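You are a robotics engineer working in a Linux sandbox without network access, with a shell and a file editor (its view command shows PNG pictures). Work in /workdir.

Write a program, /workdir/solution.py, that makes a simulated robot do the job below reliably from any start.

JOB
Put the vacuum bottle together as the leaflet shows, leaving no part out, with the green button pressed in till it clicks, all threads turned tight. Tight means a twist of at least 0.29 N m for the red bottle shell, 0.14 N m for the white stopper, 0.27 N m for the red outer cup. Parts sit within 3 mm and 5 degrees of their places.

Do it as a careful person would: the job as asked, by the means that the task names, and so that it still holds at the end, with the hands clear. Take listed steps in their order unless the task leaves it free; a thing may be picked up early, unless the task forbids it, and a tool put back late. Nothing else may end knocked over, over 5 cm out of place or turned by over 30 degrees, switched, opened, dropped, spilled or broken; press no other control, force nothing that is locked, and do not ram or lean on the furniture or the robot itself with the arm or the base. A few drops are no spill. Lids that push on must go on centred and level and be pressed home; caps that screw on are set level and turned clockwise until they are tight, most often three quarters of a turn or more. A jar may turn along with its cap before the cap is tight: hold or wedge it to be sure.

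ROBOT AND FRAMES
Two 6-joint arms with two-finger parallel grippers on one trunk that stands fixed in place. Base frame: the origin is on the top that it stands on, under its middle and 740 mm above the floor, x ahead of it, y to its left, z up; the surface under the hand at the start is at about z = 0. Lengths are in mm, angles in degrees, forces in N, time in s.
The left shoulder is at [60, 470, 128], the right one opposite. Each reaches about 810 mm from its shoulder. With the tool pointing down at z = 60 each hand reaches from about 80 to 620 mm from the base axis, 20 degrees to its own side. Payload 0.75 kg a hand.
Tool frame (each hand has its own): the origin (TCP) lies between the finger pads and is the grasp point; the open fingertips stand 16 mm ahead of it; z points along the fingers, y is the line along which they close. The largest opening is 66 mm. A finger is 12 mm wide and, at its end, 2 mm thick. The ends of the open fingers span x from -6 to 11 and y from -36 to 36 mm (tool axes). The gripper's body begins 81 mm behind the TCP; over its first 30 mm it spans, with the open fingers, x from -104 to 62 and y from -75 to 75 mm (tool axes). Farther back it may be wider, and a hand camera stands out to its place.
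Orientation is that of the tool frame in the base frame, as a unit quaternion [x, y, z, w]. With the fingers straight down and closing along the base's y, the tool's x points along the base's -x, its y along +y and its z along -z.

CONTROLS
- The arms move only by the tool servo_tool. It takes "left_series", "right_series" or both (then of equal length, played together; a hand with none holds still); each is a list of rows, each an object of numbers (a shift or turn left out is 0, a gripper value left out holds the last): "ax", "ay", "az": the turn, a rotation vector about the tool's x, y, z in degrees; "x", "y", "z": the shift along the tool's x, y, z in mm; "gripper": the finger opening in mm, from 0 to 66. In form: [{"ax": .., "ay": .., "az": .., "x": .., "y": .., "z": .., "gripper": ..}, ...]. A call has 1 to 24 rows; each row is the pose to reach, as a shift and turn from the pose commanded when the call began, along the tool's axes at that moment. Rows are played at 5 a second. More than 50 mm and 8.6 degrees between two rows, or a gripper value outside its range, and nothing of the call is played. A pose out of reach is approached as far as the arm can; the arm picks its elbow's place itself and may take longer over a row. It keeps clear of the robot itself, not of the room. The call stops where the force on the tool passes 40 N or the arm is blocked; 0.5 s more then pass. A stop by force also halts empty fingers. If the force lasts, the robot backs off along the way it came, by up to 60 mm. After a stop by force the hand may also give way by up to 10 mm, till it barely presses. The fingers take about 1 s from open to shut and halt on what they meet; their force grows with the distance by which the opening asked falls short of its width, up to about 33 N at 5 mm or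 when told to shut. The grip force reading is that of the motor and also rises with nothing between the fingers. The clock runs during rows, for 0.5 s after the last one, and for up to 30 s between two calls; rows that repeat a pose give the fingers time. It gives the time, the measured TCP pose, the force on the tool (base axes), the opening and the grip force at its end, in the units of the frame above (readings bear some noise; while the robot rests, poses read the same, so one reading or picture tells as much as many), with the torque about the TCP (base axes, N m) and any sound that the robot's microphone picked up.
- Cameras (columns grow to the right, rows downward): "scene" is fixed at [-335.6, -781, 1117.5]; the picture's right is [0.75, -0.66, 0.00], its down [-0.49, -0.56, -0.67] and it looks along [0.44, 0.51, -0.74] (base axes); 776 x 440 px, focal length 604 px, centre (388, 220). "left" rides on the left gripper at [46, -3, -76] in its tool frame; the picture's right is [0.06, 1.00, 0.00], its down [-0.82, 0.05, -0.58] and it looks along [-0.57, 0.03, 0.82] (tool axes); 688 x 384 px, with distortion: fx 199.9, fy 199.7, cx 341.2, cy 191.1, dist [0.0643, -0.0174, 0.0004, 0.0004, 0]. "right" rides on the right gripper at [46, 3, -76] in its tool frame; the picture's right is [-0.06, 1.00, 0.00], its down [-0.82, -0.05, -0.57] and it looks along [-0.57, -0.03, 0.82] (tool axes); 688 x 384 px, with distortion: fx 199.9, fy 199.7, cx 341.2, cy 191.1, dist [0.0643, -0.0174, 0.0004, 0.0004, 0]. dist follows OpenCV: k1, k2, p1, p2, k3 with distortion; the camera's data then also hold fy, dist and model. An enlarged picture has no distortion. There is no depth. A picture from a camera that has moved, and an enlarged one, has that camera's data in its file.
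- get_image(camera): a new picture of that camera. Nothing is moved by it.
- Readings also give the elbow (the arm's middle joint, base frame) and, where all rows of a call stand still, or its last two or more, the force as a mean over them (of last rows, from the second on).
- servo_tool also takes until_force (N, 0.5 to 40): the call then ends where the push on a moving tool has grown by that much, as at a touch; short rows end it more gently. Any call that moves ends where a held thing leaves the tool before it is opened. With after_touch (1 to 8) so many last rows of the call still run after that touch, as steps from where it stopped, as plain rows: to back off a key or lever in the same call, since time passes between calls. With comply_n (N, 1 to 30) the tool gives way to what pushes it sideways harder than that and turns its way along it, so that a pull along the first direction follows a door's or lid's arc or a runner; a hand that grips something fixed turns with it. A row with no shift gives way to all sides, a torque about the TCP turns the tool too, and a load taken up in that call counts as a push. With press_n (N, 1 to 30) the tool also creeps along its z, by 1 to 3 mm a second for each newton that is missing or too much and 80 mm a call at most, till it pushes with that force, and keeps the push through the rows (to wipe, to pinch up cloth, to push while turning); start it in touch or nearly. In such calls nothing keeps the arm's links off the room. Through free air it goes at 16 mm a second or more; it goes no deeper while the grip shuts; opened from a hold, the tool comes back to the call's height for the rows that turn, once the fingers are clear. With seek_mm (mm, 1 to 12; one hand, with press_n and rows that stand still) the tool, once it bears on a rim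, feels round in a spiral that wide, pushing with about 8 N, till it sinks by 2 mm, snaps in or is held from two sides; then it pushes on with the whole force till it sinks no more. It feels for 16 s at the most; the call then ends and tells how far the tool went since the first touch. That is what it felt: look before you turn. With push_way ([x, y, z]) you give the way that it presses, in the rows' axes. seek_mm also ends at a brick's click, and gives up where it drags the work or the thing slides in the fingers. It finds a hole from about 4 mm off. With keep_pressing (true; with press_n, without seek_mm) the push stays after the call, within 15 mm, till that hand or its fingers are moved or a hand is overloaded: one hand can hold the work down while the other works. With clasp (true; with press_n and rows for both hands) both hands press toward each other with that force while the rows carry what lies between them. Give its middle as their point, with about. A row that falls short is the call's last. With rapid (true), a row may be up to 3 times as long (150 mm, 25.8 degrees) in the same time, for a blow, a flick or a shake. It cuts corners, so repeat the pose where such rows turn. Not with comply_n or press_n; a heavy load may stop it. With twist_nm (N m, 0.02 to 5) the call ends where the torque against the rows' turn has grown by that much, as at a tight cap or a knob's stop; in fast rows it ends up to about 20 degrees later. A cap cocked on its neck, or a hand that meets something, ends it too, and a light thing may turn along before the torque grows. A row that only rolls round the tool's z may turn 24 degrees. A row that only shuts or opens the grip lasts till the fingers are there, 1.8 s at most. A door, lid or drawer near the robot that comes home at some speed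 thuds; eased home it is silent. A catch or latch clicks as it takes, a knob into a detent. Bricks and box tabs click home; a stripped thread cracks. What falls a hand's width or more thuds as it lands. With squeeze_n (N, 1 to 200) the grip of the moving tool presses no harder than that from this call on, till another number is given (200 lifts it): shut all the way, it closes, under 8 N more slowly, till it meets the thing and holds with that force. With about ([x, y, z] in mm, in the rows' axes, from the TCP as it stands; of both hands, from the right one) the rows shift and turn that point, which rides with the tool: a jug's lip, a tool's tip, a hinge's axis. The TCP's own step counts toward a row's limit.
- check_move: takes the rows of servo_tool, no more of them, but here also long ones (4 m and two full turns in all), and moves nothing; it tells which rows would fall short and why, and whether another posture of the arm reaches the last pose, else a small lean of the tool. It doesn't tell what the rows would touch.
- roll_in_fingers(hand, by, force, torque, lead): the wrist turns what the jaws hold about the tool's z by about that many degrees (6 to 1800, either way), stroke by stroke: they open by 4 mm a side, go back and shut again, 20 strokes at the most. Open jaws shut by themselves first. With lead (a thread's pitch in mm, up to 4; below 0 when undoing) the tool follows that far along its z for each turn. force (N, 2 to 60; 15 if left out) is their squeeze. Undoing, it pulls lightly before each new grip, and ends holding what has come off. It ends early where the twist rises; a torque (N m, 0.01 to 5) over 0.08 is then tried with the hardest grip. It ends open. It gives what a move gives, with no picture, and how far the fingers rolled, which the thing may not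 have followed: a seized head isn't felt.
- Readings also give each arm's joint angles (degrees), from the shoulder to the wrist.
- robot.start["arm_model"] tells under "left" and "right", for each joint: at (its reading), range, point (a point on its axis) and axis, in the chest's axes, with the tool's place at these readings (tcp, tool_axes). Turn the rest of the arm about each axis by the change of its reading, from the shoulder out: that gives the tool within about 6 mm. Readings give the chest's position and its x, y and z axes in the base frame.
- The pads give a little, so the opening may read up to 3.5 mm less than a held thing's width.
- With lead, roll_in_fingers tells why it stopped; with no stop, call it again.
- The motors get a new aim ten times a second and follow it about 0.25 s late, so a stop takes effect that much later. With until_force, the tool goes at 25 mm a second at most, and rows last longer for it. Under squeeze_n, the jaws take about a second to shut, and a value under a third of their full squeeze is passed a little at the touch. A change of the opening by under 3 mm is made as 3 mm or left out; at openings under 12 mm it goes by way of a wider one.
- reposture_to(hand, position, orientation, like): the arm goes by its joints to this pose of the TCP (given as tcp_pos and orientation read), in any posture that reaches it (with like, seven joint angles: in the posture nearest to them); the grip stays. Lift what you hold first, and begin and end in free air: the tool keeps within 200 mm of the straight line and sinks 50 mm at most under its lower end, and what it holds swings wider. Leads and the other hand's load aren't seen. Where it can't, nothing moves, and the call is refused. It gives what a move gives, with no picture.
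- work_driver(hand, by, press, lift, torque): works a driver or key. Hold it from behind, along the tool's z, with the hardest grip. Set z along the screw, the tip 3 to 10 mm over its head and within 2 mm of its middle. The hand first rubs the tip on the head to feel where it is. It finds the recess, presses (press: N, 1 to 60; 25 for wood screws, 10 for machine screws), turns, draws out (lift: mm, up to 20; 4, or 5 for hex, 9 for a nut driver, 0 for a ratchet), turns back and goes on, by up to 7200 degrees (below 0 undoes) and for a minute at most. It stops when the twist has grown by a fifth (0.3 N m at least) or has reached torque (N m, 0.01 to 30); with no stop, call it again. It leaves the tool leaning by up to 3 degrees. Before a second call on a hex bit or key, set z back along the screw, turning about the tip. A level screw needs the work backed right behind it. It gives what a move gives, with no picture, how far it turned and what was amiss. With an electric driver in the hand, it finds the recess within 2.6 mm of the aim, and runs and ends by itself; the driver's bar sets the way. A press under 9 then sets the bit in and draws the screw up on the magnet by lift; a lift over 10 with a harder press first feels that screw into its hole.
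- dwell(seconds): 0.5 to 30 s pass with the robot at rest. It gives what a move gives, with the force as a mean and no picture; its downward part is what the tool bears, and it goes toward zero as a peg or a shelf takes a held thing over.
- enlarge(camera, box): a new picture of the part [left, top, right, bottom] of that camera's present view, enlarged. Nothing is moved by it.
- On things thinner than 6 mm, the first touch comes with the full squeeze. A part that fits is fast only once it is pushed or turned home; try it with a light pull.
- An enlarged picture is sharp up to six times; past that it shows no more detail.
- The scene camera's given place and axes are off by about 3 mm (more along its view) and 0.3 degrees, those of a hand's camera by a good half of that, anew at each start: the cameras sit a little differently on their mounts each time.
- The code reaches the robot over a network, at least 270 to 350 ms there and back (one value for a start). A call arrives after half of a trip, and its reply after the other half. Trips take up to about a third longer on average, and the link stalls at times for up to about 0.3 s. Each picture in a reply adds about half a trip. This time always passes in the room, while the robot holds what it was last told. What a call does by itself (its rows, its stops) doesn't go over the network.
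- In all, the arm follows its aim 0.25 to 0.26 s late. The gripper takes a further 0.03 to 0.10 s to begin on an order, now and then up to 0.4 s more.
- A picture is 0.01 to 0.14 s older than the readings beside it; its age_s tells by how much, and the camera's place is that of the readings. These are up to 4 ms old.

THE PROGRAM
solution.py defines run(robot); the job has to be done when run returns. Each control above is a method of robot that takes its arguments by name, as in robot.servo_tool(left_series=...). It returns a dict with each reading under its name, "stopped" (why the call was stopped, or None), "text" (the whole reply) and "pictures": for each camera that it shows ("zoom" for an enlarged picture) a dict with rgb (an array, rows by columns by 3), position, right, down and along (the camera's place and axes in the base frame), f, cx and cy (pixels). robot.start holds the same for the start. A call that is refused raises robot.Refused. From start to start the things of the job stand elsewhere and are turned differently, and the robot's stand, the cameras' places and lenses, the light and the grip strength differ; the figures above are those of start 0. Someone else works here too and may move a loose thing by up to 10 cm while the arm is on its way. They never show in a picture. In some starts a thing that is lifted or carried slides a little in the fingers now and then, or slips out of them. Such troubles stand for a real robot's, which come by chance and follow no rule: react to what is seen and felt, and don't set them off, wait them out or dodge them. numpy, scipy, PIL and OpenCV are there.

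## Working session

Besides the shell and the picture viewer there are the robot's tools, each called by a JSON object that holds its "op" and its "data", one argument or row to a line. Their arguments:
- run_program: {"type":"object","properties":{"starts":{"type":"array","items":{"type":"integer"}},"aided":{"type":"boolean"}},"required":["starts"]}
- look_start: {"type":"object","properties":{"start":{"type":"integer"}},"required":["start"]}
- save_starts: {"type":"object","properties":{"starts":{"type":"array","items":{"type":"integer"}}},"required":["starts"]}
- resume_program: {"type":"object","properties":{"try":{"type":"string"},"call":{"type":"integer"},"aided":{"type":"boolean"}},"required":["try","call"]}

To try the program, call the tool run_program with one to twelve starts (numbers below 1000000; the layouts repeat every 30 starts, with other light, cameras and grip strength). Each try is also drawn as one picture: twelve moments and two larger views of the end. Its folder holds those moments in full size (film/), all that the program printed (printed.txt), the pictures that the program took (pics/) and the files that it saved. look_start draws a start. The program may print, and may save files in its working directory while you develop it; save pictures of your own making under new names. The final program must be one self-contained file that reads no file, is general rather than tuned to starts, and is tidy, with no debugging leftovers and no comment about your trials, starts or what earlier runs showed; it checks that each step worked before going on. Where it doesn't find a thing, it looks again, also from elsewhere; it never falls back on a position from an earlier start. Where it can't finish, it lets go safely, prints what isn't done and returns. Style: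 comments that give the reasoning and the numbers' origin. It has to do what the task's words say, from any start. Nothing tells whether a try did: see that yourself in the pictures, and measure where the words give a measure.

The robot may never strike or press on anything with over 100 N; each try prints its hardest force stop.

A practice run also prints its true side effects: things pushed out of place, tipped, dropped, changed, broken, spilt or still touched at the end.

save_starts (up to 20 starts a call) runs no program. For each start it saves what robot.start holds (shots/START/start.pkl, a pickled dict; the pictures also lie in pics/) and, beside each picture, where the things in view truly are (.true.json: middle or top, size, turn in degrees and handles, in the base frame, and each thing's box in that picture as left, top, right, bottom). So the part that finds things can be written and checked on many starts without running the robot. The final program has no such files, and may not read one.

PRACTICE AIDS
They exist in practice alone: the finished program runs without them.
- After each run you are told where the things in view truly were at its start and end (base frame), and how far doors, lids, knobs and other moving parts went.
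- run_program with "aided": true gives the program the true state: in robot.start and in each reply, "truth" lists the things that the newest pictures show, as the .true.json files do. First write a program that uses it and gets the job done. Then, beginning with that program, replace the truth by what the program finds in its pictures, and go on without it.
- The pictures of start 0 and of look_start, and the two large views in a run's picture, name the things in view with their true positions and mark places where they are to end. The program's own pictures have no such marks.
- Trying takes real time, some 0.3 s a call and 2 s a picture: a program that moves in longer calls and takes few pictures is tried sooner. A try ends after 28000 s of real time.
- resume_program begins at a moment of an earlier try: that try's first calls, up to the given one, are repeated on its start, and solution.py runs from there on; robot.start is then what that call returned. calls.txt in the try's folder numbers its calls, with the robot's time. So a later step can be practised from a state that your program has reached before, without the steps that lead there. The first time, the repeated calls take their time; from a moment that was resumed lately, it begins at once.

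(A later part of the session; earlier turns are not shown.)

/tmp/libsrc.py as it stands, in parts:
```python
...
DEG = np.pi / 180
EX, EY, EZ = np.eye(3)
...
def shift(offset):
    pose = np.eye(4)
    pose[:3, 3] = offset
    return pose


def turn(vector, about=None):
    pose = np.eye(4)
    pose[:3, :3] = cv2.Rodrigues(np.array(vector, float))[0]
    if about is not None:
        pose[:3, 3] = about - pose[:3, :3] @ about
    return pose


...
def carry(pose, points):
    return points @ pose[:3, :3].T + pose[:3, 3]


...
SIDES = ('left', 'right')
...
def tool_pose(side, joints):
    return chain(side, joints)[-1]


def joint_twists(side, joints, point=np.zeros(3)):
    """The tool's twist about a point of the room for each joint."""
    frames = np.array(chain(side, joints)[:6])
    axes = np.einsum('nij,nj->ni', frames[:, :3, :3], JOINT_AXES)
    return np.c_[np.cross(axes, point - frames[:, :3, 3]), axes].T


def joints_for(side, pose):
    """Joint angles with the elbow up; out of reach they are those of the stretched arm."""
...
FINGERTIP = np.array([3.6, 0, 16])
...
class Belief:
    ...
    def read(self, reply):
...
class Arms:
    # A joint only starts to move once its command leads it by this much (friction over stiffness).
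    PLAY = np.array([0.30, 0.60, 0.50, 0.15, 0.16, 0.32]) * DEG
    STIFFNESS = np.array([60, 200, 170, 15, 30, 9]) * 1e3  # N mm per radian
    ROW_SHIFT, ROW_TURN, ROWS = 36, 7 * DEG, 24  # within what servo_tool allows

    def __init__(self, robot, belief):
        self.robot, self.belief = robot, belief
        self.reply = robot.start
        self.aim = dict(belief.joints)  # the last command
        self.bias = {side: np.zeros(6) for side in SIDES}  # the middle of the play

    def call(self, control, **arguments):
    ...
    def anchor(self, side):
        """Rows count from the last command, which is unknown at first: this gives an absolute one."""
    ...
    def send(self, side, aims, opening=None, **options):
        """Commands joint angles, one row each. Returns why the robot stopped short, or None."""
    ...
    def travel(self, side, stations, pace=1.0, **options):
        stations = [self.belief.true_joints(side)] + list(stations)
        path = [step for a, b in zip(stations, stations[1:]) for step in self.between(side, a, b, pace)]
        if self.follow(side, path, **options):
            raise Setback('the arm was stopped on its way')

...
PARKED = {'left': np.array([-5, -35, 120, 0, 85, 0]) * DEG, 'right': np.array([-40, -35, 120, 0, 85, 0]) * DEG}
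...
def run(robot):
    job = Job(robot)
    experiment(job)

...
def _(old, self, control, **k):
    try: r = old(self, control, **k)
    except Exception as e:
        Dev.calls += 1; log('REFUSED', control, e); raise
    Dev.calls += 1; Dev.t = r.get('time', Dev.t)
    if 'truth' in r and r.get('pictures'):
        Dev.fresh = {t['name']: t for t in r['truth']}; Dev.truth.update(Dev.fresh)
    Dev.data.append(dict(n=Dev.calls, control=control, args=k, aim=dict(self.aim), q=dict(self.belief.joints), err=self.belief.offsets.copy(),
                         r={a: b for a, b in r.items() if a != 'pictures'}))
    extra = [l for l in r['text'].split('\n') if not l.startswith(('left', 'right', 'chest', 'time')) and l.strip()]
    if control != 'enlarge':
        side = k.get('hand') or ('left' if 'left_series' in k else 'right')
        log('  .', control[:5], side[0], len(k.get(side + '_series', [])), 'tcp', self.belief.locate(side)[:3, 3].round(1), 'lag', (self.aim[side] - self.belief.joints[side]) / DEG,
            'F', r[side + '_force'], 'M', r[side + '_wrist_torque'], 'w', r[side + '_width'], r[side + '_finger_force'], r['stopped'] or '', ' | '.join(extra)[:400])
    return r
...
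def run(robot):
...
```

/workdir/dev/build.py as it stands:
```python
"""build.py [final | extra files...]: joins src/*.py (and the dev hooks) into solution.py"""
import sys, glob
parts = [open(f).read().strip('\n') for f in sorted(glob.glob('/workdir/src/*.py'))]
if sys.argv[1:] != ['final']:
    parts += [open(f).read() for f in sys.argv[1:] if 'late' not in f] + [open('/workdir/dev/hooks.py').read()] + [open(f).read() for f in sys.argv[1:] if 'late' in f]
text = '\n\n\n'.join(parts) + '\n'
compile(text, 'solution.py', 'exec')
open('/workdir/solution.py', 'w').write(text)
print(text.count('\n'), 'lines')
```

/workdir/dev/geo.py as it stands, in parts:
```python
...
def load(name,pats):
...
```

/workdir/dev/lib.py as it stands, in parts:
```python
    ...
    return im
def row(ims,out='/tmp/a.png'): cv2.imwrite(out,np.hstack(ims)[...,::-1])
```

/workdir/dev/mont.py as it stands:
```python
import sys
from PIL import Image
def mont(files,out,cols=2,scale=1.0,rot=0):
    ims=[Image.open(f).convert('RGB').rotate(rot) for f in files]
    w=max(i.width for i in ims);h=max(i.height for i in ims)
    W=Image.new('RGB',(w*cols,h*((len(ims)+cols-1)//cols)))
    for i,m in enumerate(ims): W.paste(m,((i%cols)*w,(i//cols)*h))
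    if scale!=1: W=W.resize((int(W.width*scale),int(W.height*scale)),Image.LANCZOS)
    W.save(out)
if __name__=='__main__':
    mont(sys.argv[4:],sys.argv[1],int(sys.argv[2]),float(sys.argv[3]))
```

```bash
cd /workdir && cat > /tmp/k.py <<'E'
exec(open('/workdir/dev/lib.py').read())
D=pickle.load(open('runs/011_start12/data.pkl','rb'))
import matplotlib; matplotlib.use('Agg'); import matplotlib.pyplot as plt
fig,ax=plt.subplots(2,3,figsize=(13,8));ax=ax.ravel()
for s,c in zip(SIDES,'br'):
    L=[];T=[]
    for d in D:
        if d['control']=='servo_tool' and s+'_series' in d['args'] and not d['r']['stopped']:
            q=d['q'][s];tcp=tool_pose(s,q)[:3,3];J=joint_twists(s,q,tcp)
            T.append(J.T@np.r_[d['r'][s+'_force'],np.array(d['r'][s+'_wrist_torque'])*1000]/1000);L.append((d['aim'][s]-q)/DEG)
    L=np.array(L);T=np.array(T)
    for j in range(6):
        p=np.polyfit(L[:,j],T[:,j],1);print(s,j,p,np.std(T[:,j]-np.polyval(p,L[:,j])));ax[j].plot(L[:,j],T[:,j],c+'.');ax[j].grid(True)
plt.savefig('/tmp/a.png',dpi=70)
E
python3 /tmp/k.py
```

```text
Traceback (most recent call last):
  File "/tmp/k.py", line 3, in <module>
    import matplotlib; matplotlib.use('Agg'); import matplotlib.pyplot as plt
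    ^^^^^^^^^^^^^^^^^
ModuleNotFoundError: No module named 'matplotlib'
```

```bash
cd /workdir && sed -i '/matplotlib/d;/plt\./d;s/;ax\[j\].plot.*//' /tmp/k.py && python3 /tmp/k.py; python3 - <<'E'
import pickle
D=pickle.load(open('/workdir/runs/011_start12/data.pkl','rb'))
print(D[27]['r']['text'])
E
```

```text
left 0 [-0.22 -0.03] 0.19277340401313153
left 1 [-0.89 -0.91] 0.7949679879441038
left 2 [-1.66 -0.77] 0.5809822599343033
left 3 [-0. -0.] 0.08718927620033166
left 4 [ 0.03 -0.05] 0.40298425076834504
left 5 [-0.05 -0.01] 0.022637832147379792
right 0 [-0.69 -0.08] 0.28077176590131186
right 1 [-1.36 -0.99] 0.6744458868180425
right 2 [-0.94  0.21] 0.8084388425328963
right 3 [ 0.   -0.03] 0.10918162250848275
right 4 [-0.4  -0.07] 0.6563992331971615
right 5 [-0.02 -0.  ] 0.03398098473515039
time: 47.6
left_tcp_pos: [307.1, 61.9, 56.1]
left_orientation: [0.865, 0.501, -0.031, -0.013]
left_force: [-0.3, 0.0, -2.3]
left_wrist_torque: [-0.01, -0.04, -0.03]
left_width: 51.3
left_finger_force: 15.5
left_joint angles: [57.4, 29.8, 0.0, 80.3, 3.5, 71.5, -63.7]
left_elbow: [168.0, 301.0, 359.0]
right_tcp_pos: [219.8, -603.8, 233.9]
right_orientation: [0.34, 0.937, -0.029, 0.077]
right_force: [1.5, -0.5, 2.9]
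right_wrist_torque: [0.05, 0.05, 0.02]
right_width: 66.0
right_finger_force: 0.0
right_joint angles: [-39.9, -35.0, 0.0, 120.7, -0.1, 85.0, 0.0]
right_elbow: [-35.0, -390.9, 408.2]
left joints allow a turn about the tool's z of: [110.0, -230.0]
chest position: [0.0, 0.2, 128.0]
chest axes: [[1.0, 0.0, 0.0], [0.0, 1.0, 0.0], [0.0, 0.0, 1.0]]
```

```bash
cd /workdir && cat > dev/x2.py <<'E'
def experiment(job):
    a, b = job.arms, job.belief
    for side in SIDES: a.anchor(side)
    for side in SIDES: a.travel(side, [PARKED[side]])
    out = []
    for side in SIDES:
        sg = 1 if side == 'left' else -1
        for p in ((260, 330 * sg, 150), (430, 260 * sg, 170), (310, -20 * sg, 240)):
            q0 = joints_for(side, shift(p) @ turn(EY * np.pi))
            a.send(side, [q0, q0])
            q = q0.copy()
            for d, n in ((2.5, 4), (.3, 1), (.3, 1), (1, 3), (-.5, 1), (-.5, 1), (-.5, 1), (-.5, 1), (-.3, 1), (-.3, 1), (-2, 4), (.4, 1), (.4, 1), (.4, 1), (.4, 1), (.4, 1)):
                way = [q + d * DEG * (i + 1) / n * np.array([1, 1, -1, 1, 1, 1]) for i in range(n)]; q = way[-1]
                a.send(side, way + way[-1:]); out.append((side, p, d, q, b.joints[side]))
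            for k in range(2):
                amp = np.array([.6, 1.0, .8, .6, .6, .7]) * DEG
                q = q + DEG * (1 - 2 * k)
                a.send(side, [q + amp * f for f in (1, 1, -.85, -.85, .7, .7, -.55, -.55, .4, .4, -.25, -.25, 0, 0)]); out.append((side, p, 9, q, b.joints[side]))
        a.travel(side, [PARKED[side]])
    pickle.dump(out, open('out.pkl', 'wb'))
E
python3 dev/build.py dev/x2.py
```

```text
1328 lines
```

{"op": "run_program", "data": {
  "starts": [12,7],
  "aided": true
}}

```text
start 12: the program ran to its end; ended at 221 s after 122 calls; force stops 0; side effects: none; picture: runs/012_start12/film.png
truly, at the start (base frame, mm): orange cushion middle [157.0, 207.0, 17.0], turned -172.0 degrees; bottle liner middle [318.0, -110.0, 81.0], turned -90.0 degrees; white gasket middle [162.0, -203.0, 10.0], turned -14.0 degrees; grey bumper ring middle [430.0, -217.0, 23.0], turned -4.0 degrees; yellow carrying ring middle [487.0, 375.0, 12.0], turned 78.0 degrees; tea strainer middle [487.0, -15.0, 30.0], turned 163.0 degrees; cream inner cup middle [508.0, 238.0, 30.0], turned -100.0 degrees; red bottle shell middle [402.0, 200.0, 51.0], turned 7.0 degrees; white stopper middle [194.0, 337.0, 23.0], turned -14.0 degrees; green pouring button middle [298.0, -325.0, 15.0], turned -90.0 degrees; red outer cup middle [368.0, -338.0, 41.0], turned 177.0 degrees; bottle foot middle [308.0, 60.0, 18.0], turned -90.0 degrees; bottle work board middle [363.0, 60.0, 10.0], turned -90.0 degrees; leaflet middle [656.0, 60.0, 133.0], turned -90.0 degrees
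truly, at the end (base frame, mm): orange cushion middle [157.0, 207.0, 17.0], turned -172.0 degrees; bottle liner middle [318.0, -110.0, 81.0], turned -90.0 degrees; white gasket middle [162.0, -203.0, 10.0], turned -14.0 degrees; grey bumper ring middle [430.0, -217.0, 23.0], turned -4.0 degrees; yellow carrying ring middle [487.0, 375.0, 12.0], turned 78.0 degrees; tea strainer middle [487.0, -15.0, 30.0], turned 163.0 degrees; cream inner cup middle [508.0, 238.0, 30.0], turned -100.0 degrees; red bottle shell middle [402.0, 200.0, 51.0], turned 7.0 degrees; white stopper middle [194.0, 337.0, 23.0], turned -14.0 degrees; green pouring button middle [298.0, -325.0, 15.0], turned -90.0 degrees; red outer cup middle [368.0, -338.0, 41.0], turned 177.0 degrees; yellow teacloth middle [307.0, -504.0, 26.0], its own corners [[310.0, -473.0, 1.0], [400.0, -546.0, 1.0], [336.0, -447.0, 1.0], [192.0, -516.0, 1.0]], 17% lying open

start 7: the program ran to its end; ended at 211 s after 122 calls; force stops 0; side effects: none; picture: runs/012_start7/film.png
truly, at the start (base frame, mm): orange cushion middle [208.0, 52.0, 20.0], turned 93.0 degrees; bottle liner middle [318.0, -110.0, 81.0], turned -90.0 degrees; white gasket middle [230.0, -268.0, 14.0], turned 5.0 degrees; grey bumper ring middle [464.0, -214.0, 23.0], turned 149.0 degrees; yellow carrying ring middle [433.0, 446.0, 12.0], turned -175.0 degrees; tea strainer middle [489.0, 149.0, 30.0], turned -81.0 degrees; cream inner cup middle [426.0, 43.0, 30.0], turned 99.0 degrees; red bottle shell middle [343.0, 223.0, 51.0], turned -5.0 degrees; white stopper middle [210.0, 342.0, 23.0], turned 178.0 degrees; green pouring button middle [309.0, -335.0, 15.0], turned 61.0 degrees; red outer cup middle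 [531.0, -359.0, 41.0], turned -68.0 degrees; bottle foot middle [308.0, 60.0, 18.0], turned -90.0 degrees; bottle work board middle [363.0, 60.0, 10.0], turned -90.0 degrees; leaflet middle [656.0, 60.0, 133.0], turned -90.0 degrees
truly, at the end (base frame, mm): orange cushion middle [208.0, 52.0, 20.0], turned 93.0 degrees; bottle liner middle [318.0, -110.0, 81.0], turned -90.0 degrees; white gasket middle [230.0, -268.0, 14.0], turned 5.0 degrees; grey bumper ring middle [464.0, -214.0, 23.0], turned 149.0 degrees; yellow carrying ring middle [433.0, 446.0, 12.0], turned -175.0 degrees; tea strainer middle [489.0, 149.0, 30.0], turned -81.0 degrees; cream inner cup middle [426.0, 43.0, 30.0], turned 99.0 degrees; red bottle shell middle [343.0, 223.0, 51.0], turned -5.0 degrees; white stopper middle [210.0, 342.0, 23.0], turned 178.0 degrees; green pouring button middle [309.0, -335.0, 15.0], turned 61.0 degrees; red outer cup middle [531.0, -359.0, 41.0], turned -68.0 degrees; yellow teacloth middle [307.0, -504.0, 26.0], its own corners [[310.0, -473.0, 1.0], [400.0, -546.0, 1.0], [336.0, -447.0, 1.0], [192.0, -516.0, 1.0]], 17% lying open; bottle foot middle [308.0, 60.0, 18.0], turned -90.0 degrees
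```

```bash
cd /workdir && python3 - <<'E'
import pickle,numpy as np
np.set_printoptions(precision=2,suppress=True,linewidth=200)
for run in('012_start12','012_start7'):
    O=pickle.load(open(f'runs/{run}/out.pkl','rb'))
    for k in range(6):
        o=O[18*k:18*k+18];L=np.array([(x[3]-x[4])*57.3 for x in o])*[1,1,-1,1,1,1]
        if k in(2,4) and run.endswith('12'):
            for x,l in zip(o,L): print(x[2],l)
        hi=np.median(L[[1,2,3,15]],0);lo=np.median(L[[8,9,10]],0);s=np.array([1,1,-1,1,1,1])
        print(run[4:],o[0][0][0],o[0][1],'mid',(hi+lo)/2*s,'half',(hi-lo)/2,'dith',L[16]*s,L[17]*s)
E
```

```text
start12 l (260, 330, 150) mid [ 0.11 -0.47 -0.54  0.04  0.03  0.13] half [0.12 0.33 0.47 0.14 0.14 0.03] dith [ 0.13 -0.31 -0.51  0.12 -0.23 -0.09] [ 0.07 -0.53 -0.42  0.07 -0.22  0.11]
start12 l (430, 260, 170) mid [ 0.01 -1.1  -0.43  0.09 -0.11 -0.1 ] half [0.24 0.78 0.54 0.12 0.09 0.18] dith [-0.01 -1.1  -0.51  0.08  0.2   0.02] [-0.16 -0.88 -0.28  0.11  0.02 -0.28]
2.5 [0.21 3.33 8.56 0.39 4.17 0.33]
0.3 [0.38 3.12 8.28 0.08 3.84 0.53]
0.3 [0.18 3.2  9.   0.28 4.62 0.33]
1 [0.17 3.87 9.94 0.31 4.67 0.63]
-0.5 [-0.25  3.47 11.44  0.3   5.66  0.13]
-0.5 [-0.29  2.22  6.47  0.29  2.95  0.13]
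-0.5 [-0.02  2.2   8.88 -0.02  4.45 -0.07]
-0.5 [-0.21  2.58  8.36  0.19  3.82 -0.07]
-0.3 [-0.25  2.05  6.15  0.21  2.67  0.03]
-0.3 [-0.17  1.24  4.69 -0.1   1.91 -0.17]
-2 [-0.28 -0.26  3.98  0.1   1.72 -0.37]
0.4 [0.13 1.66 7.73 0.1  3.89 0.03]
0.4 [0.18 0.72 3.46 0.31 1.28 0.03]
0.4 [0.11 1.92 8.29 0.19 4.02 0.03]
0.4 [0.21 1.24 4.46 0.19 1.76 0.13]
0.4 [0.   0.95 4.04 0.39 1.68 0.33]
9 [ 0.02  0.68  3.46 -0.    1.31 -0.07]
9 [0.04 2.11 8.17 0.3  3.87 0.13]
start12 l (310, -20, 240) mid [-0.03  2.2  -6.66  0.2   3.07  0.13] half [0.21 0.96 1.98 0.1  1.16 0.3 ] dith [ 0.02  0.68 -3.46 -0.    1.31 -0.07] [ 0.04  2.11 -8.17  0.3   3.87  0.13]
start12 r (260, -330, 150) mid [ 0.04 -0.42 -0.61  0.13  0.06 -0.03] half [0.32 0.46 0.57 0.03 0.16 0.28] dith [-0.07 -0.43 -0.83  0.03  0.17 -0.01] [ 0.19 -0.56 -0.65 -0.1   0.09  0.09]
2.5 [ 0.25 -0.43  1.06  0.19  0.2   0.38]
0.3 [ 0.16 -0.42  1.09  0.39  0.27  0.18]
0.3 [ 0.26 -0.46  1.01  0.29 -0.03  0.28]
1 [ 0.29 -0.32  1.04  0.11  0.03  0.28]
-0.5 [-0.16 -0.86  0.48 -0.22 -0.1  -0.02]
-0.5 [-0.24 -1.35  0.08 -0.21 -0.   -0.12]
-0.5 [-0.13 -1.83 -0.   -0.3   0.07 -0.12]
-0.5 [-0.12 -1.74 -0.03 -0.2  -0.1  -0.12]
-0.3 [-0.32 -1.78  0.03 -0.1  -0.03 -0.32]
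-0.3 [-0.32 -1.92 -0.2  -0.1  -0.33 -0.32]
-2 [-0.14 -1.64  0.15 -0.21 -0.16 -0.12]
0.4 [ 0.26 -1.25  0.51 -0.11  0.17  0.28]
0.4 [ 0.11 -0.83  0.92  0.01  0.15  0.08]
0.4 [ 0.16 -0.44  1.04  0.29  0.05  0.08]
0.4 [ 0.3  -0.56  1.03  0.21 -0.03  0.28]
0.4 [ 0.22 -0.47  1.    0.27  0.1   0.18]
9 [-0.02 -1.45  0.1   0.1  -0.12 -0.02]
9 [ 0.05 -0.88  0.58  0.19  0.12  0.08]
start12 r (430, -260, 170) mid [-0.04 -1.11 -0.53  0.09 -0.05 -0.05] half [0.28 0.67 0.5  0.19 0.11 0.28] dith [-0.02 -1.45 -0.1   0.1  -0.12 -0.02] [ 0.05 -0.88 -0.58  0.19  0.12  0.08]
start12 r (310, 20, 240) mid [ 0.03  2.56 -7.9   0.08  3.79  0.19] half [0.25 0.54 1.33 0.18 0.64 0.33] dith [-0.04 -0.69 -2.1  -0.2   0.92 -0.13] [-0.02  0.13 -3.95 -0.1   1.99  0.07]
start7 l (260, 330, 150) mid [-0.06 -0.48 -0.56  0.09  0.09 -0.02] half [0.24 0.41 0.52 0.1  0.18 0.18] dith [ 0.1  -0.54 -0.4  -0.11  0.1  -0.09] [-0.   -0.58 -0.41  0.09  0.02  0.01]
start7 l (430, 260, 170) mid [-0.08 -1.05 -0.52  0.06 -0.1  -0.08] half [0.29 0.72 0.56 0.17 0.18 0.3 ] dith [ 0.11 -1.07 -0.51 -0.    0.18  0.02] [ 0.01 -0.9  -0.72  0.1   0.29 -0.08]
start7 l (310, -20, 240) mid [-0.04  1.35 -5.69  0.12  2.54  0.08] half [0.26 1.12 2.64 0.23 1.35 0.35] dith [ 0.05  0.73 -3.55  0.11  1.49  0.23] [-0.03  1.52 -5.28  0.21  2.45  0.03]
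start7 r (260, -330, 150) mid [ 0.06 -0.49 -0.6   0.01  0.04  0.04] half [0.34 0.48 0.54 0.19 0.09 0.25] dith [ 0.19 -0.33 -0.47  0.   -0.05 -0.01] [-0.03 -0.45 -0.67 -0.02 -0.03  0.09]
start7 r (430, -260, 170) mid [ 0.1  -0.94 -0.6   0.01  0.01  0.  ] half [0.29 0.76 0.59 0.19 0.1  0.12] dith [ 0.01 -0.95 -0.57  0.11 -0.    0.08] [ 0.01 -0.96 -0.46  0.02  0.12  0.08]
start7 r (310, 20, 240) mid [-0.01  1.52 -5.7   0.03  2.32  0.17] half [0.31 1.41 3.21 0.32 1.69 0.4 ] dith [ 0.07  1.15 -6.75 -0.    3.36  0.17] [ 0.06  1.04 -6.37  0.1   3.15 -0.03]
```

```bash
cd /workdir && cat > dev/x2.py <<'E'
def experiment(job):
    a, b = job.arms, job.belief
    side = 'left'
    a.anchor(side); a.travel(side, [PARKED[side]])
    out = []
    for p, R in (((330, 440), (0, 0, 0)), ((480, 470), (0, 0, 0)), ((420, 450), (0, -25, 0)), ((400, 450), (20, 0, 0))):
        def pose(z): return shift((*p, z)) @ turn(np.array(R) * DEG) @ turn(EY * np.pi) @ shift(-FINGERTIP)
        a.send(side, [joints_for(side, pose(120))] * 2, 0)
        a.send(side, [joints_for(side, pose(z)) for z in (90, 60, 40, 40)])
        for z in (30, 20, 14, 8, 2, -4, -10, -16, -22, -16, -10, -4, 2, 8, 20):
            q = joints_for(side, pose(z))
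            st = a.send(side, [q] * 4); r = a.reply
            out.append((p, z, q, b.joints[side], r['left_force'], r['left_wrist_torque']))
            if st: break
        a.send(side, [joints_for(side, pose(z)) for z in (60, 120)])
    pickle.dump(out, open('out.pkl', 'wb'))
E
python3 dev/build.py dev/x2.py
```

```text
1324 lines
```

{"op": "run_program", "data": {
  "starts": [12],
  "aided": true
}}

```text
start 12: the program ran to its end; ended at 78 s after 46 calls; force stops 4, the hardest at 55 N; side effects: none; picture: runs/013_start12/film.png
truly, at the start (base frame, mm): orange cushion middle [157.0, 207.0, 17.0], turned -172.0 degrees; bottle liner middle [318.0, -110.0, 81.0], turned -90.0 degrees; white gasket middle [162.0, -203.0, 10.0], turned -14.0 degrees; grey bumper ring middle [430.0, -217.0, 23.0], turned -4.0 degrees; yellow carrying ring middle [487.0, 375.0, 12.0], turned 78.0 degrees; tea strainer middle [487.0, -15.0, 30.0], turned 163.0 degrees; cream inner cup middle [508.0, 238.0, 30.0], turned -100.0 degrees; red bottle shell middle [402.0, 200.0, 51.0], turned 7.0 degrees; white stopper middle [194.0, 337.0, 23.0], turned -14.0 degrees; green pouring button middle [298.0, -325.0, 15.0], turned -90.0 degrees; red outer cup middle [368.0, -338.0, 41.0], turned 177.0 degrees; bottle foot middle [308.0, 60.0, 18.0], turned -90.0 degrees; bottle work board middle [363.0, 60.0, 10.0], turned -90.0 degrees; leaflet middle [656.0, 60.0, 133.0], turned -90.0 degrees
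truly, at the end (base frame, mm): orange cushion middle [157.0, 207.0, 16.0], turned -172.0 degrees; bottle liner middle [318.0, -110.0, 81.0], turned -90.0 degrees; white gasket middle [163.0, -203.0, 10.0], turned -14.0 degrees; grey bumper ring middle [430.0, -217.0, 23.0], turned -4.0 degrees; yellow carrying ring middle [488.0, 375.0, 12.0], turned 78.0 degrees; tea strainer middle [487.0, -15.0, 30.0], turned 163.0 degrees; cream inner cup middle [508.0, 238.0, 30.0], turned -100.0 degrees; red bottle shell middle [401.0, 204.0, 51.0], turned 97.0 degrees; white stopper middle [194.0, 337.0, 23.0], turned -14.0 degrees; green pouring button middle [298.0, -325.0, 15.0], turned -90.0 degrees; red outer cup middle [368.0, -338.0, 41.0], turned 177.0 degrees; bottle foot middle [308.0, 60.0, 18.0], turned -90.0 degrees; bottle work board middle [363.0, 60.0, 10.0], turned -90.0 degrees; leaflet middle [656.0, 60.0, 133.0], turned -90.0 degrees
```

```bash
cd /workdir && cat > /tmp/k.py <<'E'
exec(open('/workdir/dev/lib.py').read())
O=pickle.load(open('runs/013_start12/out.pkl','rb'))
for p,z,aim,q,F,M in O:
    T=tool_pose('left',q);J=joint_twists('left',q,T[:3,3]);tau=J.T@np.r_[F,np.array(M)*1000]/1000
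    print(p[0],z,carry(T,FINGERTIP).round(0),'lag',((aim-q)/DEG).round(1),'F',F,'tau',tau.round(1))
E
python3 /tmp/k.py
```

```text
330 30 [328. 441.  28.] lag [-0.1 -0.1 -0.4  0.1  0.2 -0.2] F [1.0, -0.5, 1.6] tau [-0.1 -0.5 -0.8 -0.  -0.2 -0. ]
330 20 [328. 441.  18.] lag [-0.1 -0.  -0.4  0.1  0.2 -0.2] F [0.3, 0.0, 2.3] tau [-0.  -0.6 -0.6  0.  -0.   0. ]
330 14 [329. 440.  12.] lag [-0.1 -0.2 -0.2  0.1  0.2 -0.2] F [0.9, -0.6, 1.1] tau [-0.1 -0.3 -0.6 -0.1 -0.1 -0. ]
330 8 [329. 440.   8.] lag [-0.1  0.  -0.   0.1 -0.3 -0.2] F [-1.5, 1.7, 11.5] tau [ 0.4 -2.8 -1.6  0.2  0.6 -0. ]
330 2 [329. 440.   8.] lag [-0.1  1.   0.3  0.1 -1.4 -0.2] F [-9.7, 1.8, 32.1] tau [ 0.2 -7.2 -2.4  0.1  2.6 -0. ]
330 -4 [330. 441.   8.] lag [-0.1  2.1  0.6 -0.1 -2.5 -0.2] F [1.4, 1.2, 2.3] tau [ 0.3 -0.7 -0.9  0.2 -0.2  0. ]
480 30 [480. 469.  33.] lag [ 0.2  0.3  0.2  0.1 -0.3 -0. ] F [0.2, 0.0, 0.6] tau [ 0.  -0.2 -0.2  0.  -0.  -0. ]
480 20 [481. 468.  23.] lag [ 0.2  0.3  0.3  0.1 -0.4  0. ] F [0.1, -1.5, 1.3] tau [-0.6 -0.6 -0.4 -0.3 -0.  -0. ]
480 14 [481. 468.  17.] lag [ 0.2  0.2  0.3  0.1 -0.4  0. ] F [0.3, -0.3, 1.7] tau [-0.1 -0.7 -0.5 -0.  -0.   0. ]
480 8 [482. 468.  10.] lag [ 0.2  0.1  0.4  0.1 -0.4  0. ] F [0.5, -0.3, 2.1] tau [-0.1 -0.9 -0.7 -0.  -0.  -0. ]
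480 2 [482. 468.   8.] lag [ 0.2  0.5  0.6  0.1 -0.7 -0. ] F [-1.8, 0.5, 8.6] tau [ 0.2 -3.3 -1.4  0.   0.5 -0. ]
480 -4 [482. 468.   8.] lag [ 0.2  1.2  0.7  0.1 -1.3  0. ] F [-4.4, 0.2, 18.7] tau [ 0.1 -7.1 -2.8  0.1  1.2 -0. ]
480 -10 [483. 468.   8.] lag [ 0.2  1.9  0.8  0.1 -1.7 -0. ] F [-7.6, -1.2, 26.6] tau [ -0.5 -10.1  -3.7  -0.2   1.9  -0. ]
480 -16 [486. 468.   8.] lag [ 0.2  2.5  1.1  0.1 -2.1 -0. ] F [-12.1, 0.9, 32.0] tau [  0.4 -11.9  -3.4   0.1   2.8  -0. ]
480 -22 [488. 468.   8.] lag [ 0.2  3.3  1.4  0.1 -2.5 -0. ] F [-1.2, 0.8, 3.9] tau [ 0.3 -1.6 -0.6  0.1  0.2  0. ]
420 30 [420. 451.  34.] lag [-0.1  0.8 -0.1 -0.1 -0.2  0. ] F [-0.3, 0.5, 2.0] tau [ 0.2 -0.6 -0.4  0.  -0.  -0. ]
420 20 [421. 450.  25.] lag [-0.1  0.7  0.  -0.1 -0.   0. ] F [1.2, 0.3, 1.8] tau [ 0.1 -0.7 -0.9  0.1 -0.3  0. ]
420 14 [422. 451.  18.] lag [-0.   0.6  0.1 -0.5  0.   0.4] F [0.4, 0.2, 1.3] tau [ 0.1 -0.5 -0.5 -0.  -0.1 -0. ]
420 8 [422. 451.  13.] lag [-0.1  0.7  0.2 -0.3 -0.2  0.1] F [0.5, 0.2, 0.9] tau [ 0.  -0.3 -0.4  0.1 -0.1  0. ]
420 2 [425. 450.  10.] lag [-0.   1.   0.3 -0.6  0.1  0.8] F [-2.2, 0.5, 9.1] tau [ 0.1 -2.9 -1.6  0.1 -0.3  0. ]
420 -4 [429. 450.  10.] lag [-0.   1.6  0.6 -0.8  0.2  0.7] F [-6.3, -0.1, 18.8] tau [-0.2 -6.1 -2.8  0.1 -0.4  0. ]
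420 -10 [432. 450.  10.] lag [-0.   2.4  0.9 -0.7  0.2  0.5] F [-9.9, 1.3, 25.2] tau [ 0.3 -8.1 -3.3  0.1 -0.4  0. ]
420 -16 [436. 449.  10.] lag [-0.   3.1  1.1 -0.7  0.3  0.6] F [-13.6, 0.9, 32.4] tau [  0.  -10.4  -3.9   0.1  -0.5   0. ]
420 -22 [439. 449.  10.] lag [ 0.   4.   1.3 -1.4  0.2  1.4] F [2.0, -0.1, 1.9] tau [-0.  -1.  -1.5  0.  -0.6  0. ]
400 30 [401. 450.  33.] lag [-0.3  0.4  0.2  0.3 -0.  -0.2] F [0.9, -0.7, 2.6] tau [-0.2 -0.9 -0.9  0.1 -0.1  0. ]
400 20 [402. 450.  23.] lag [-0.3  0.4  0.2  0.3 -0.  -0.3] F [0.0, 0.5, 1.7] tau [ 0.2 -0.5 -0.3  0.2  0.1  0. ]
400 14 [402. 450.  16.] lag [-0.3  0.2  0.4  0.3 -0.  -0.2] F [0.9, -0.3, 0.7] tau [-0.1 -0.3 -0.5  0.1 -0.1  0. ]
400 8 [402. 450.  10.] lag [-0.3  0.1  0.3  0.3  0.  -0.2] F [-0.2, 0.5, 2.1] tau [ 0.1 -0.7 -0.3  0.2  0.2  0.1]
400 2 [403. 450.   7.] lag [-0.2  0.6  0.5  0.2 -0.5 -0.2] F [-1.2, 0.6, 7.4] tau [ 0.2 -2.2 -0.9  0.3  0.6  0. ]
400 -4 [403. 450.   7.] lag [ 0.   1.3  0.7  0.1 -1.3 -0.5] F [-6.1, -1.2, 20.6] tau [-0.5 -6.  -1.8  0.3  2.   0.1]
400 -10 [404. 450.   7.] lag [ 0.2  2.1  0.9 -0.1 -2.  -0.5] F [-10.4, -2.3, 31.2] tau [-1.  -9.1 -2.5  0.4  3.1  0.1]
400 -16 [405. 451.   7.] lag [ 0.3  2.9  1.1 -0.4 -2.8 -0.8] F [0.2, -0.1, 5.6] tau [-0.  -1.9 -1.3  0.3  0.2  0. ]
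```

```bash
cd /workdir && grep -n "PLAN\|LOWER\|HOVER" runs/011_start12/log.txt; grep " \. " runs/011_start12/log.txt | awk '{for(i=1;i<=NF;i++) if($i=="w") print $1,$(i+1),$(i+2)}' | uniq -f1 | tr '\n' ';' | cut -c1-1500; python3 - <<'E'
import pickle
D=pickle.load(open('/workdir/runs/013_start12/data.pkl','rb'))
for d in D:
    if d['r']['stopped']: print([l for l in d['r']['text'].split('\n') if not l.startswith(('left_','right_','chest'))]);break
E
ls runs/011_start12/pics | grep png | tr '\n' ' '; grep enlarge runs/011_start12/calls.txt | cut -d' ' -f1 | tr '\n' ' '
```

```text
34:[9 12s] PLAN cushion 0.52 ('left',) (0,)
68:[22 36s] HOVER cushion 0.27
108:[39 62s] LOWER cushion to 6.00 F 0 got [-0.46  0.24  5.65]
110:[40 64s] LOWER cushion to 0.00 F 5 got [-0.63  0.18  0.41]
125:[45 70s] PLAN liner 1.06 ('right',) (-30,)
166:[57 95s] HOVER liner 0.03
225:[79 125s] LOWER liner to 8.00 F 0 got [ 1.92  2.27 10.9 ]
227:[80 127s] LOWER liner to 0.00 F 5 got [ 0.69 -7.95 -9.57]
247:[85 134s] PLAN gasket 1.68 ('right',) (-30,)
276:[100 160s] HOVER gasket 0.05
342:[122 191s] LOWER gasket to 18.00 F 0 got [-0.44  0.98 16.69]
344:[123 194s] LOWER gasket to 0.00 F 5 got [ -2.67  -4.74 -17.21]
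[1 66.00 0.10;[2 66.00 0.00;[3 66.00 0.10;[4 66.00 0.00;[10 66.00 0.10;[12 66.00 0.00;[14 66.00 0.10;[15 66.00 0.00;[16 66.00 0.10;[20 51.50 15.40;[21 51.30 14.90;[23 51.30 15.40;[24 51.30 15.70;[27 51.30 15.10;[28 51.30 15.50;[29 51.30 15.70;[30 51.30 15.60;[31 51.30 15.80;[33 51.30 15.30;[34 51.30 15.20;[35 51.30 15.50;[36 51.30 15.70;[37 51.30 15.90;[39 51.30 15.00;[40 51.50 15.90;[42 66.00 0.10;[47 53.90 0.00;[53 53.90 0.10;[55 11.20 0.10;[56 0.00 21.80;[58 0.00 21.70;[61 0.00 21.90;[63 0.00 21.70;[64 0.00 22.10;[65 0.00 21.50;[67 0.00 22.00;[68 0.00 21.70;[69 0.00 22.00;[71 0.00 22.10;[73 0.00 21.80;[74 0.00 22.30;[75 0.00 21.50;[76 0.00 22.20;[77 0.00 21.60;[79 0.00 22.30;[80 0.00 22.20;[81 0.00 22.00;[82 40.00 0.00;[83 40.00 0.10;[86 58.10 0.00;[88 58.10 0.10;[92 57.90 0.10;[93 58.10 0.40;[94 58.10 0.10;[95 58.10 0.30;[96 58.10 0.20;[97 58.10 0.50;[98 19.10 15.90;[99 18.90 16.80;[101 18.90 15.70;[104 18.90 15.90;[105 18.90 16.50;[106 18.90 16.30;[107 18.90 16.50;[108 18.90 15.90;[111 18.90 16.50;[113 18.90 15.70;[114 18.90 15.80;[116 18.90 16.20;[117 18.90 15.80;[118 18.90 16.30;[119 18.90 16.40;[120 18.90 15.90;[122 18.90 16.40;[123 18.90 16.70;[124 18.90 15.90;[125 49.90 0.10;
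['time: 16.3', "left joints allow a turn about the tool's z of: [180.0, -170.0]", 'stops so far: 1, the hardest at 55 N', 'stopped in row 2 (left hand): the force on the tool passed its limit at 55 N (the readings are from after the stop); the commanded pose is now the measured one']
000_left.png 000_right.png 000_scene.png 007_zoom.png 008_zoom.png 009_zoom.png 011_zoom.png 014_zoom.png 016_zoom.png 027_zoom.png 032_zoom.png 033_zoom.png 040_zoom.png 047_zoom.png 055_zoom.png 056_zoom.png 061_zoom.png 063_zoom.png 072_zoom.png 075_zoom.png 076_zoom.png 083_zoom.png 090_zoom.png 097_zoom.png 105_zoom.png 106_zoom.png 109_zoom.png 111_zoom.png 124_zoom.png 126_zoom.png 127_zoom.png 134_zoom.png 141_zoom.png 148_zoom.png 155_zoom.png 156_zoom.png 6 7 8 9 11 13 22 25 26 32 38 44 45 48 50 57 59 60 66 72 78 84 85 87 89 100 102 103 109 115 121 127 128 
```

```bash
cd /workdir && sed -n 126,166p runs/011_start12/log.txt | cut -c1-230; python3 dev/mont.py /tmp/a.png 2 0.75 runs/011_start12/v048.jpg runs/011_start12/v050.jpg runs/011_start12/v057.jpg runs/011_start12/v100.jpg
```

```text
[46 76s]   . servo l 18 tcp [264.7 452.8 241.1] lag [-0.26 -0.39 -0.16  0.12 -0.26 -0.88] F [2.1, -1.0, 1.5] M [0.01, -0.02, -0.01] w 66.00 0.10  
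[47 82s]   . servo r 21 tcp [ 304.5 -132.3  179.4] lag [ 0.12 -0.42 -0.87  0.23 -0.28 -0.21] F [-2.7, -3.4, -0.6] M [-0.06, 0.03, -0.06] w 53.90 0.00  
[48 82s] LOOK right camera f190
[48 82s]       + right      q0.92 vis1.00 n139 sur1.1 jump [-1.9  0.7 -0.5] [-0.1  0.1  0. ] 
[48 82s]       + board      q0.67 vis0.37 n119 sur1.2 jump [ 7.6 -6.4  4.4] [ 0.3  0.6 -1. ] 
[48 82s]       - liner      q0.42 vis1.00 n227 sur5.0 jump [-4.9 -1.8  1.6] [0.3 0.8 0.4] err[ 0.9  0.9 -0. ] tilt 0.1/0
[48 82s]       + shell      q0.67 vis0.47 n69 sur3.4 jump [-4.  -0.2 -0. ] [ 0.8 -0.1  0.7] err[-0.7  0.4 -0.2] tilt 90.0/90
[48 82s]       - bumper     q0.33 vis0.56 n113 sur3.6 jump [-1.1  0.1 -3.5] [ 0.1 -0.1 -0.2] err[ 0.3 -0.6 -0.1] tilt 0.2/0
[48 82s]       + foot       q0.68 vis0.65 n120 sur4.3 jump [-2.2 -2.5 -2.1] [-0.3  0.4 -0.3] err[0.2 0.4 0.1] tilt 0.0/0
[48 82s]       + cushion    q0.71 vis0.59 n67 sur1.8 jump [-0.7 -0.6 -0.2] [-0.2 -0.4  0.7] err[0.4 0.1 0.1] tilt 0.3/0
[48 82s]       + strainer   q0.59 vis0.60 n42 sur3.0 jump [-1.3 -0.5 -1.7] [ 0.2 -0.1  0.1] err[-0.1 -1.   0.4] tilt 0.2/0
[48 82s]       + inner cup  q0.77 vis0.57 n39 sur0.4 jump [-0.2 -0.2  0.2] [-0.  -0.   0.1] err[0.9 1.  0.3] tilt 0.1/0
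[48 82s]       joints [ 0.66 -0.76  0.3  -1.38 -0.52  2.5   0.03 -0.02  0.01 -0.03 -0.01  0.05]
[49 84s]   . servo r 2 tcp [ 308.2 -127.7  169.5] lag [-0.48 -0.31 -0.14  0.42 -0.04 -0.61] F [-0.7, 0.2, 2.0] M [-0.01, -0.02, 0.0] w 53.90 0.00  
[50 84s] LOOK right camera f363
[50 84s]       + right      q0.93 vis0.77 n135 sur0.8 jump [ 0.1 -0.3  0.5] [0.  0.2 0.1] 
[50 84s]       + board      q0.79 vis0.28 n89 sur1.9 jump [-0.5  5.2  0.1] [-0.4 -0.   0.2] 
[50 84s]       + liner      q0.53 vis0.95 n432 sur5.5 jump [-1.1 -0.9 -4.8] [ 0.3 -0.1 -0.2] err[ 0.6 -0.3  1.2] tilt 0.1/0
[50 84s]       - shell      q0.44 vis0.26 n76 sur2.2 jump [ 0.1 -1.7  0.3] [ 0.3 -0.1 -0.1] err[-0.6  0.3 -0.3] tilt 90.1/90
[50 84s]       + bumper     q0.81 vis0.27 n113 sur5.0 jump [ 0.7 -1.  -2.3] [ 0.5 -0.2  0.2] err[-0.2 -1.1 -0.2] tilt 0.2/0
[50 84s]       + foot       q0.51 vis0.63 n233 sur5.0 jump [ 0.2 -2.5 -0.2] [ 0.3  0.1 -0.5] err[ 0.3  0.2 -0. ] tilt 0.0/0
[50 84s]       + cushion    q0.78 vis0.45 n80 sur3.1 jump [ 0.2 -1.   0.3] [-0.5 -1.1  0.9] err[ 0.4  0.  -0.2] tilt 0.7/0
[50 84s]       + strainer   q0.60 vis0.46 n40 sur0.7 jump [ 0.1 -0.1  0.5] [-0.1  0.  -0. ] err[-0.1 -0.9  0.1] tilt 0.1/0
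[50 84s]       joints [ 0.54 -0.24 -0.07 -0.93 -0.44  2.08  0.06  0.18 -0.04  0.08 -0.07  0.06]
[51 86s]   . servo r 2 tcp [ 306.7 -129.6  175.5] lag [-0.13 -1.31 -0.52 -0.13 -0.35  0.31] F [1.0, 2.2, -1.4] M [0.03, -0.01, -0.02] w 53.90 0.00  
[52 87s]   . servo r 2 tcp [ 307.5 -128.1  176.4] lag [-0.19 -0.73 -0.52 -0.06 -0.51  0.02] F [0.3, 0.8, 0.7] M [-0.05, 0.05, -0.02] w 53.90 0.00  
[53 89s]   . servo r 5 tcp [ 316.6 -114.3  147.8] lag [ 0.15 -0.4  -0.09  0.21 -0.04 -0.37] F [0.9, 1.1, 2.2] M [-0.04, 0.06, -0.01] w 53.90 0.10  
[54 91s]   . servo r 2 tcp [ 316.  -115.9  147.6] lag [-0.13 -1.57 -0.74  0.27  0.2  -0.05] F [1.4, 1.3, -2.2] M [0.02, -0.01, 0.01] w 53.90 0.10  
[55 93s]   . servo r 6 tcp [ 316.4 -116.2  152.3] lag [-0.04 -1.03 -0.63  0.17  0.09  0.05] F [0.4, -0.2, 1.3] M [0.05, -0.03, -0.03] w 11.20 0.10 stopped in row 4 (right hand): the held thing left the tool; the commanded pose is 
[56 95s]   . servo r 5 tcp [ 316.2 -116.5  200.4] lag [-0.1  -0.51 -1.08 -0.3   0.4   0.14] F [0.3, 1.4, -2.2] M [0.05, 0.0, 0.03] w 0.00 21.80  
[57 95s] LOOK right camera f333
[57 95s]       - right      q0.48 vis0.57 n99 sur3.1 jump [-0.2  0.8 -1.4] [ 0.   0.1 -0.1] 
[57 95s]       + board      q0.89 vis0.19 n62 sur0.8 jump [ 1. -2. -0.] [0.1 0.1 0. ] 
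[57 95s]       - liner      q0.27 vis0.71 n320 sur3.1 jump [-1.8 -6.5  1.1] [-2.2 -0.2 -0.6] err[ 2.2  0.6 50. ] tilt 1.3/0
[57 95s]       + shell      q0.78 vis0.35 n92 sur1.2 jump [-0.8  0.1 -0. ] [ 0.  -0.1  0.1] err[-0.6  0.4 -0.4] tilt 90.0/90
[57 95s]       + foot       q0.75 vis0.38 n125 sur2.1 jump [0.2 0.4 1. ] [0.1 0.  0. ] err[ 0.4  0.4 -0.1] tilt 0.0/0
[57 95s]       + cushion    q0.89 vis0.71 n109 sur0.2 jump [-0.   0.1 -0.2] [-0.1 -0.2  0.2] err[ 0.5  0.1 -0.3] tilt 0.7/0
[57 95s]       + strainer   q0.71 vis0.89 n66 sur0.8 jump [-0.3  0.  -0.5] [ 0.1 -0.  -0. ] err[-0.  -0.9  0.1] tilt 0.1/0
[57 95s]       + stopper    q0.76 vis1.00 n88 sur1.2 jump [ 0.2 -0.3 -0.7] [-0.1  0.1  0.1] err[-0.8  0.1  0.4] tilt 0.2/0
[57 95s]       joints [ 0.64 -0.35  0.02 -1.15 -0.54  2.3   0.09 -0.03  0.08 -0.12 -0.16  0.13]
[57 95s] HOVER liner 0.03
```

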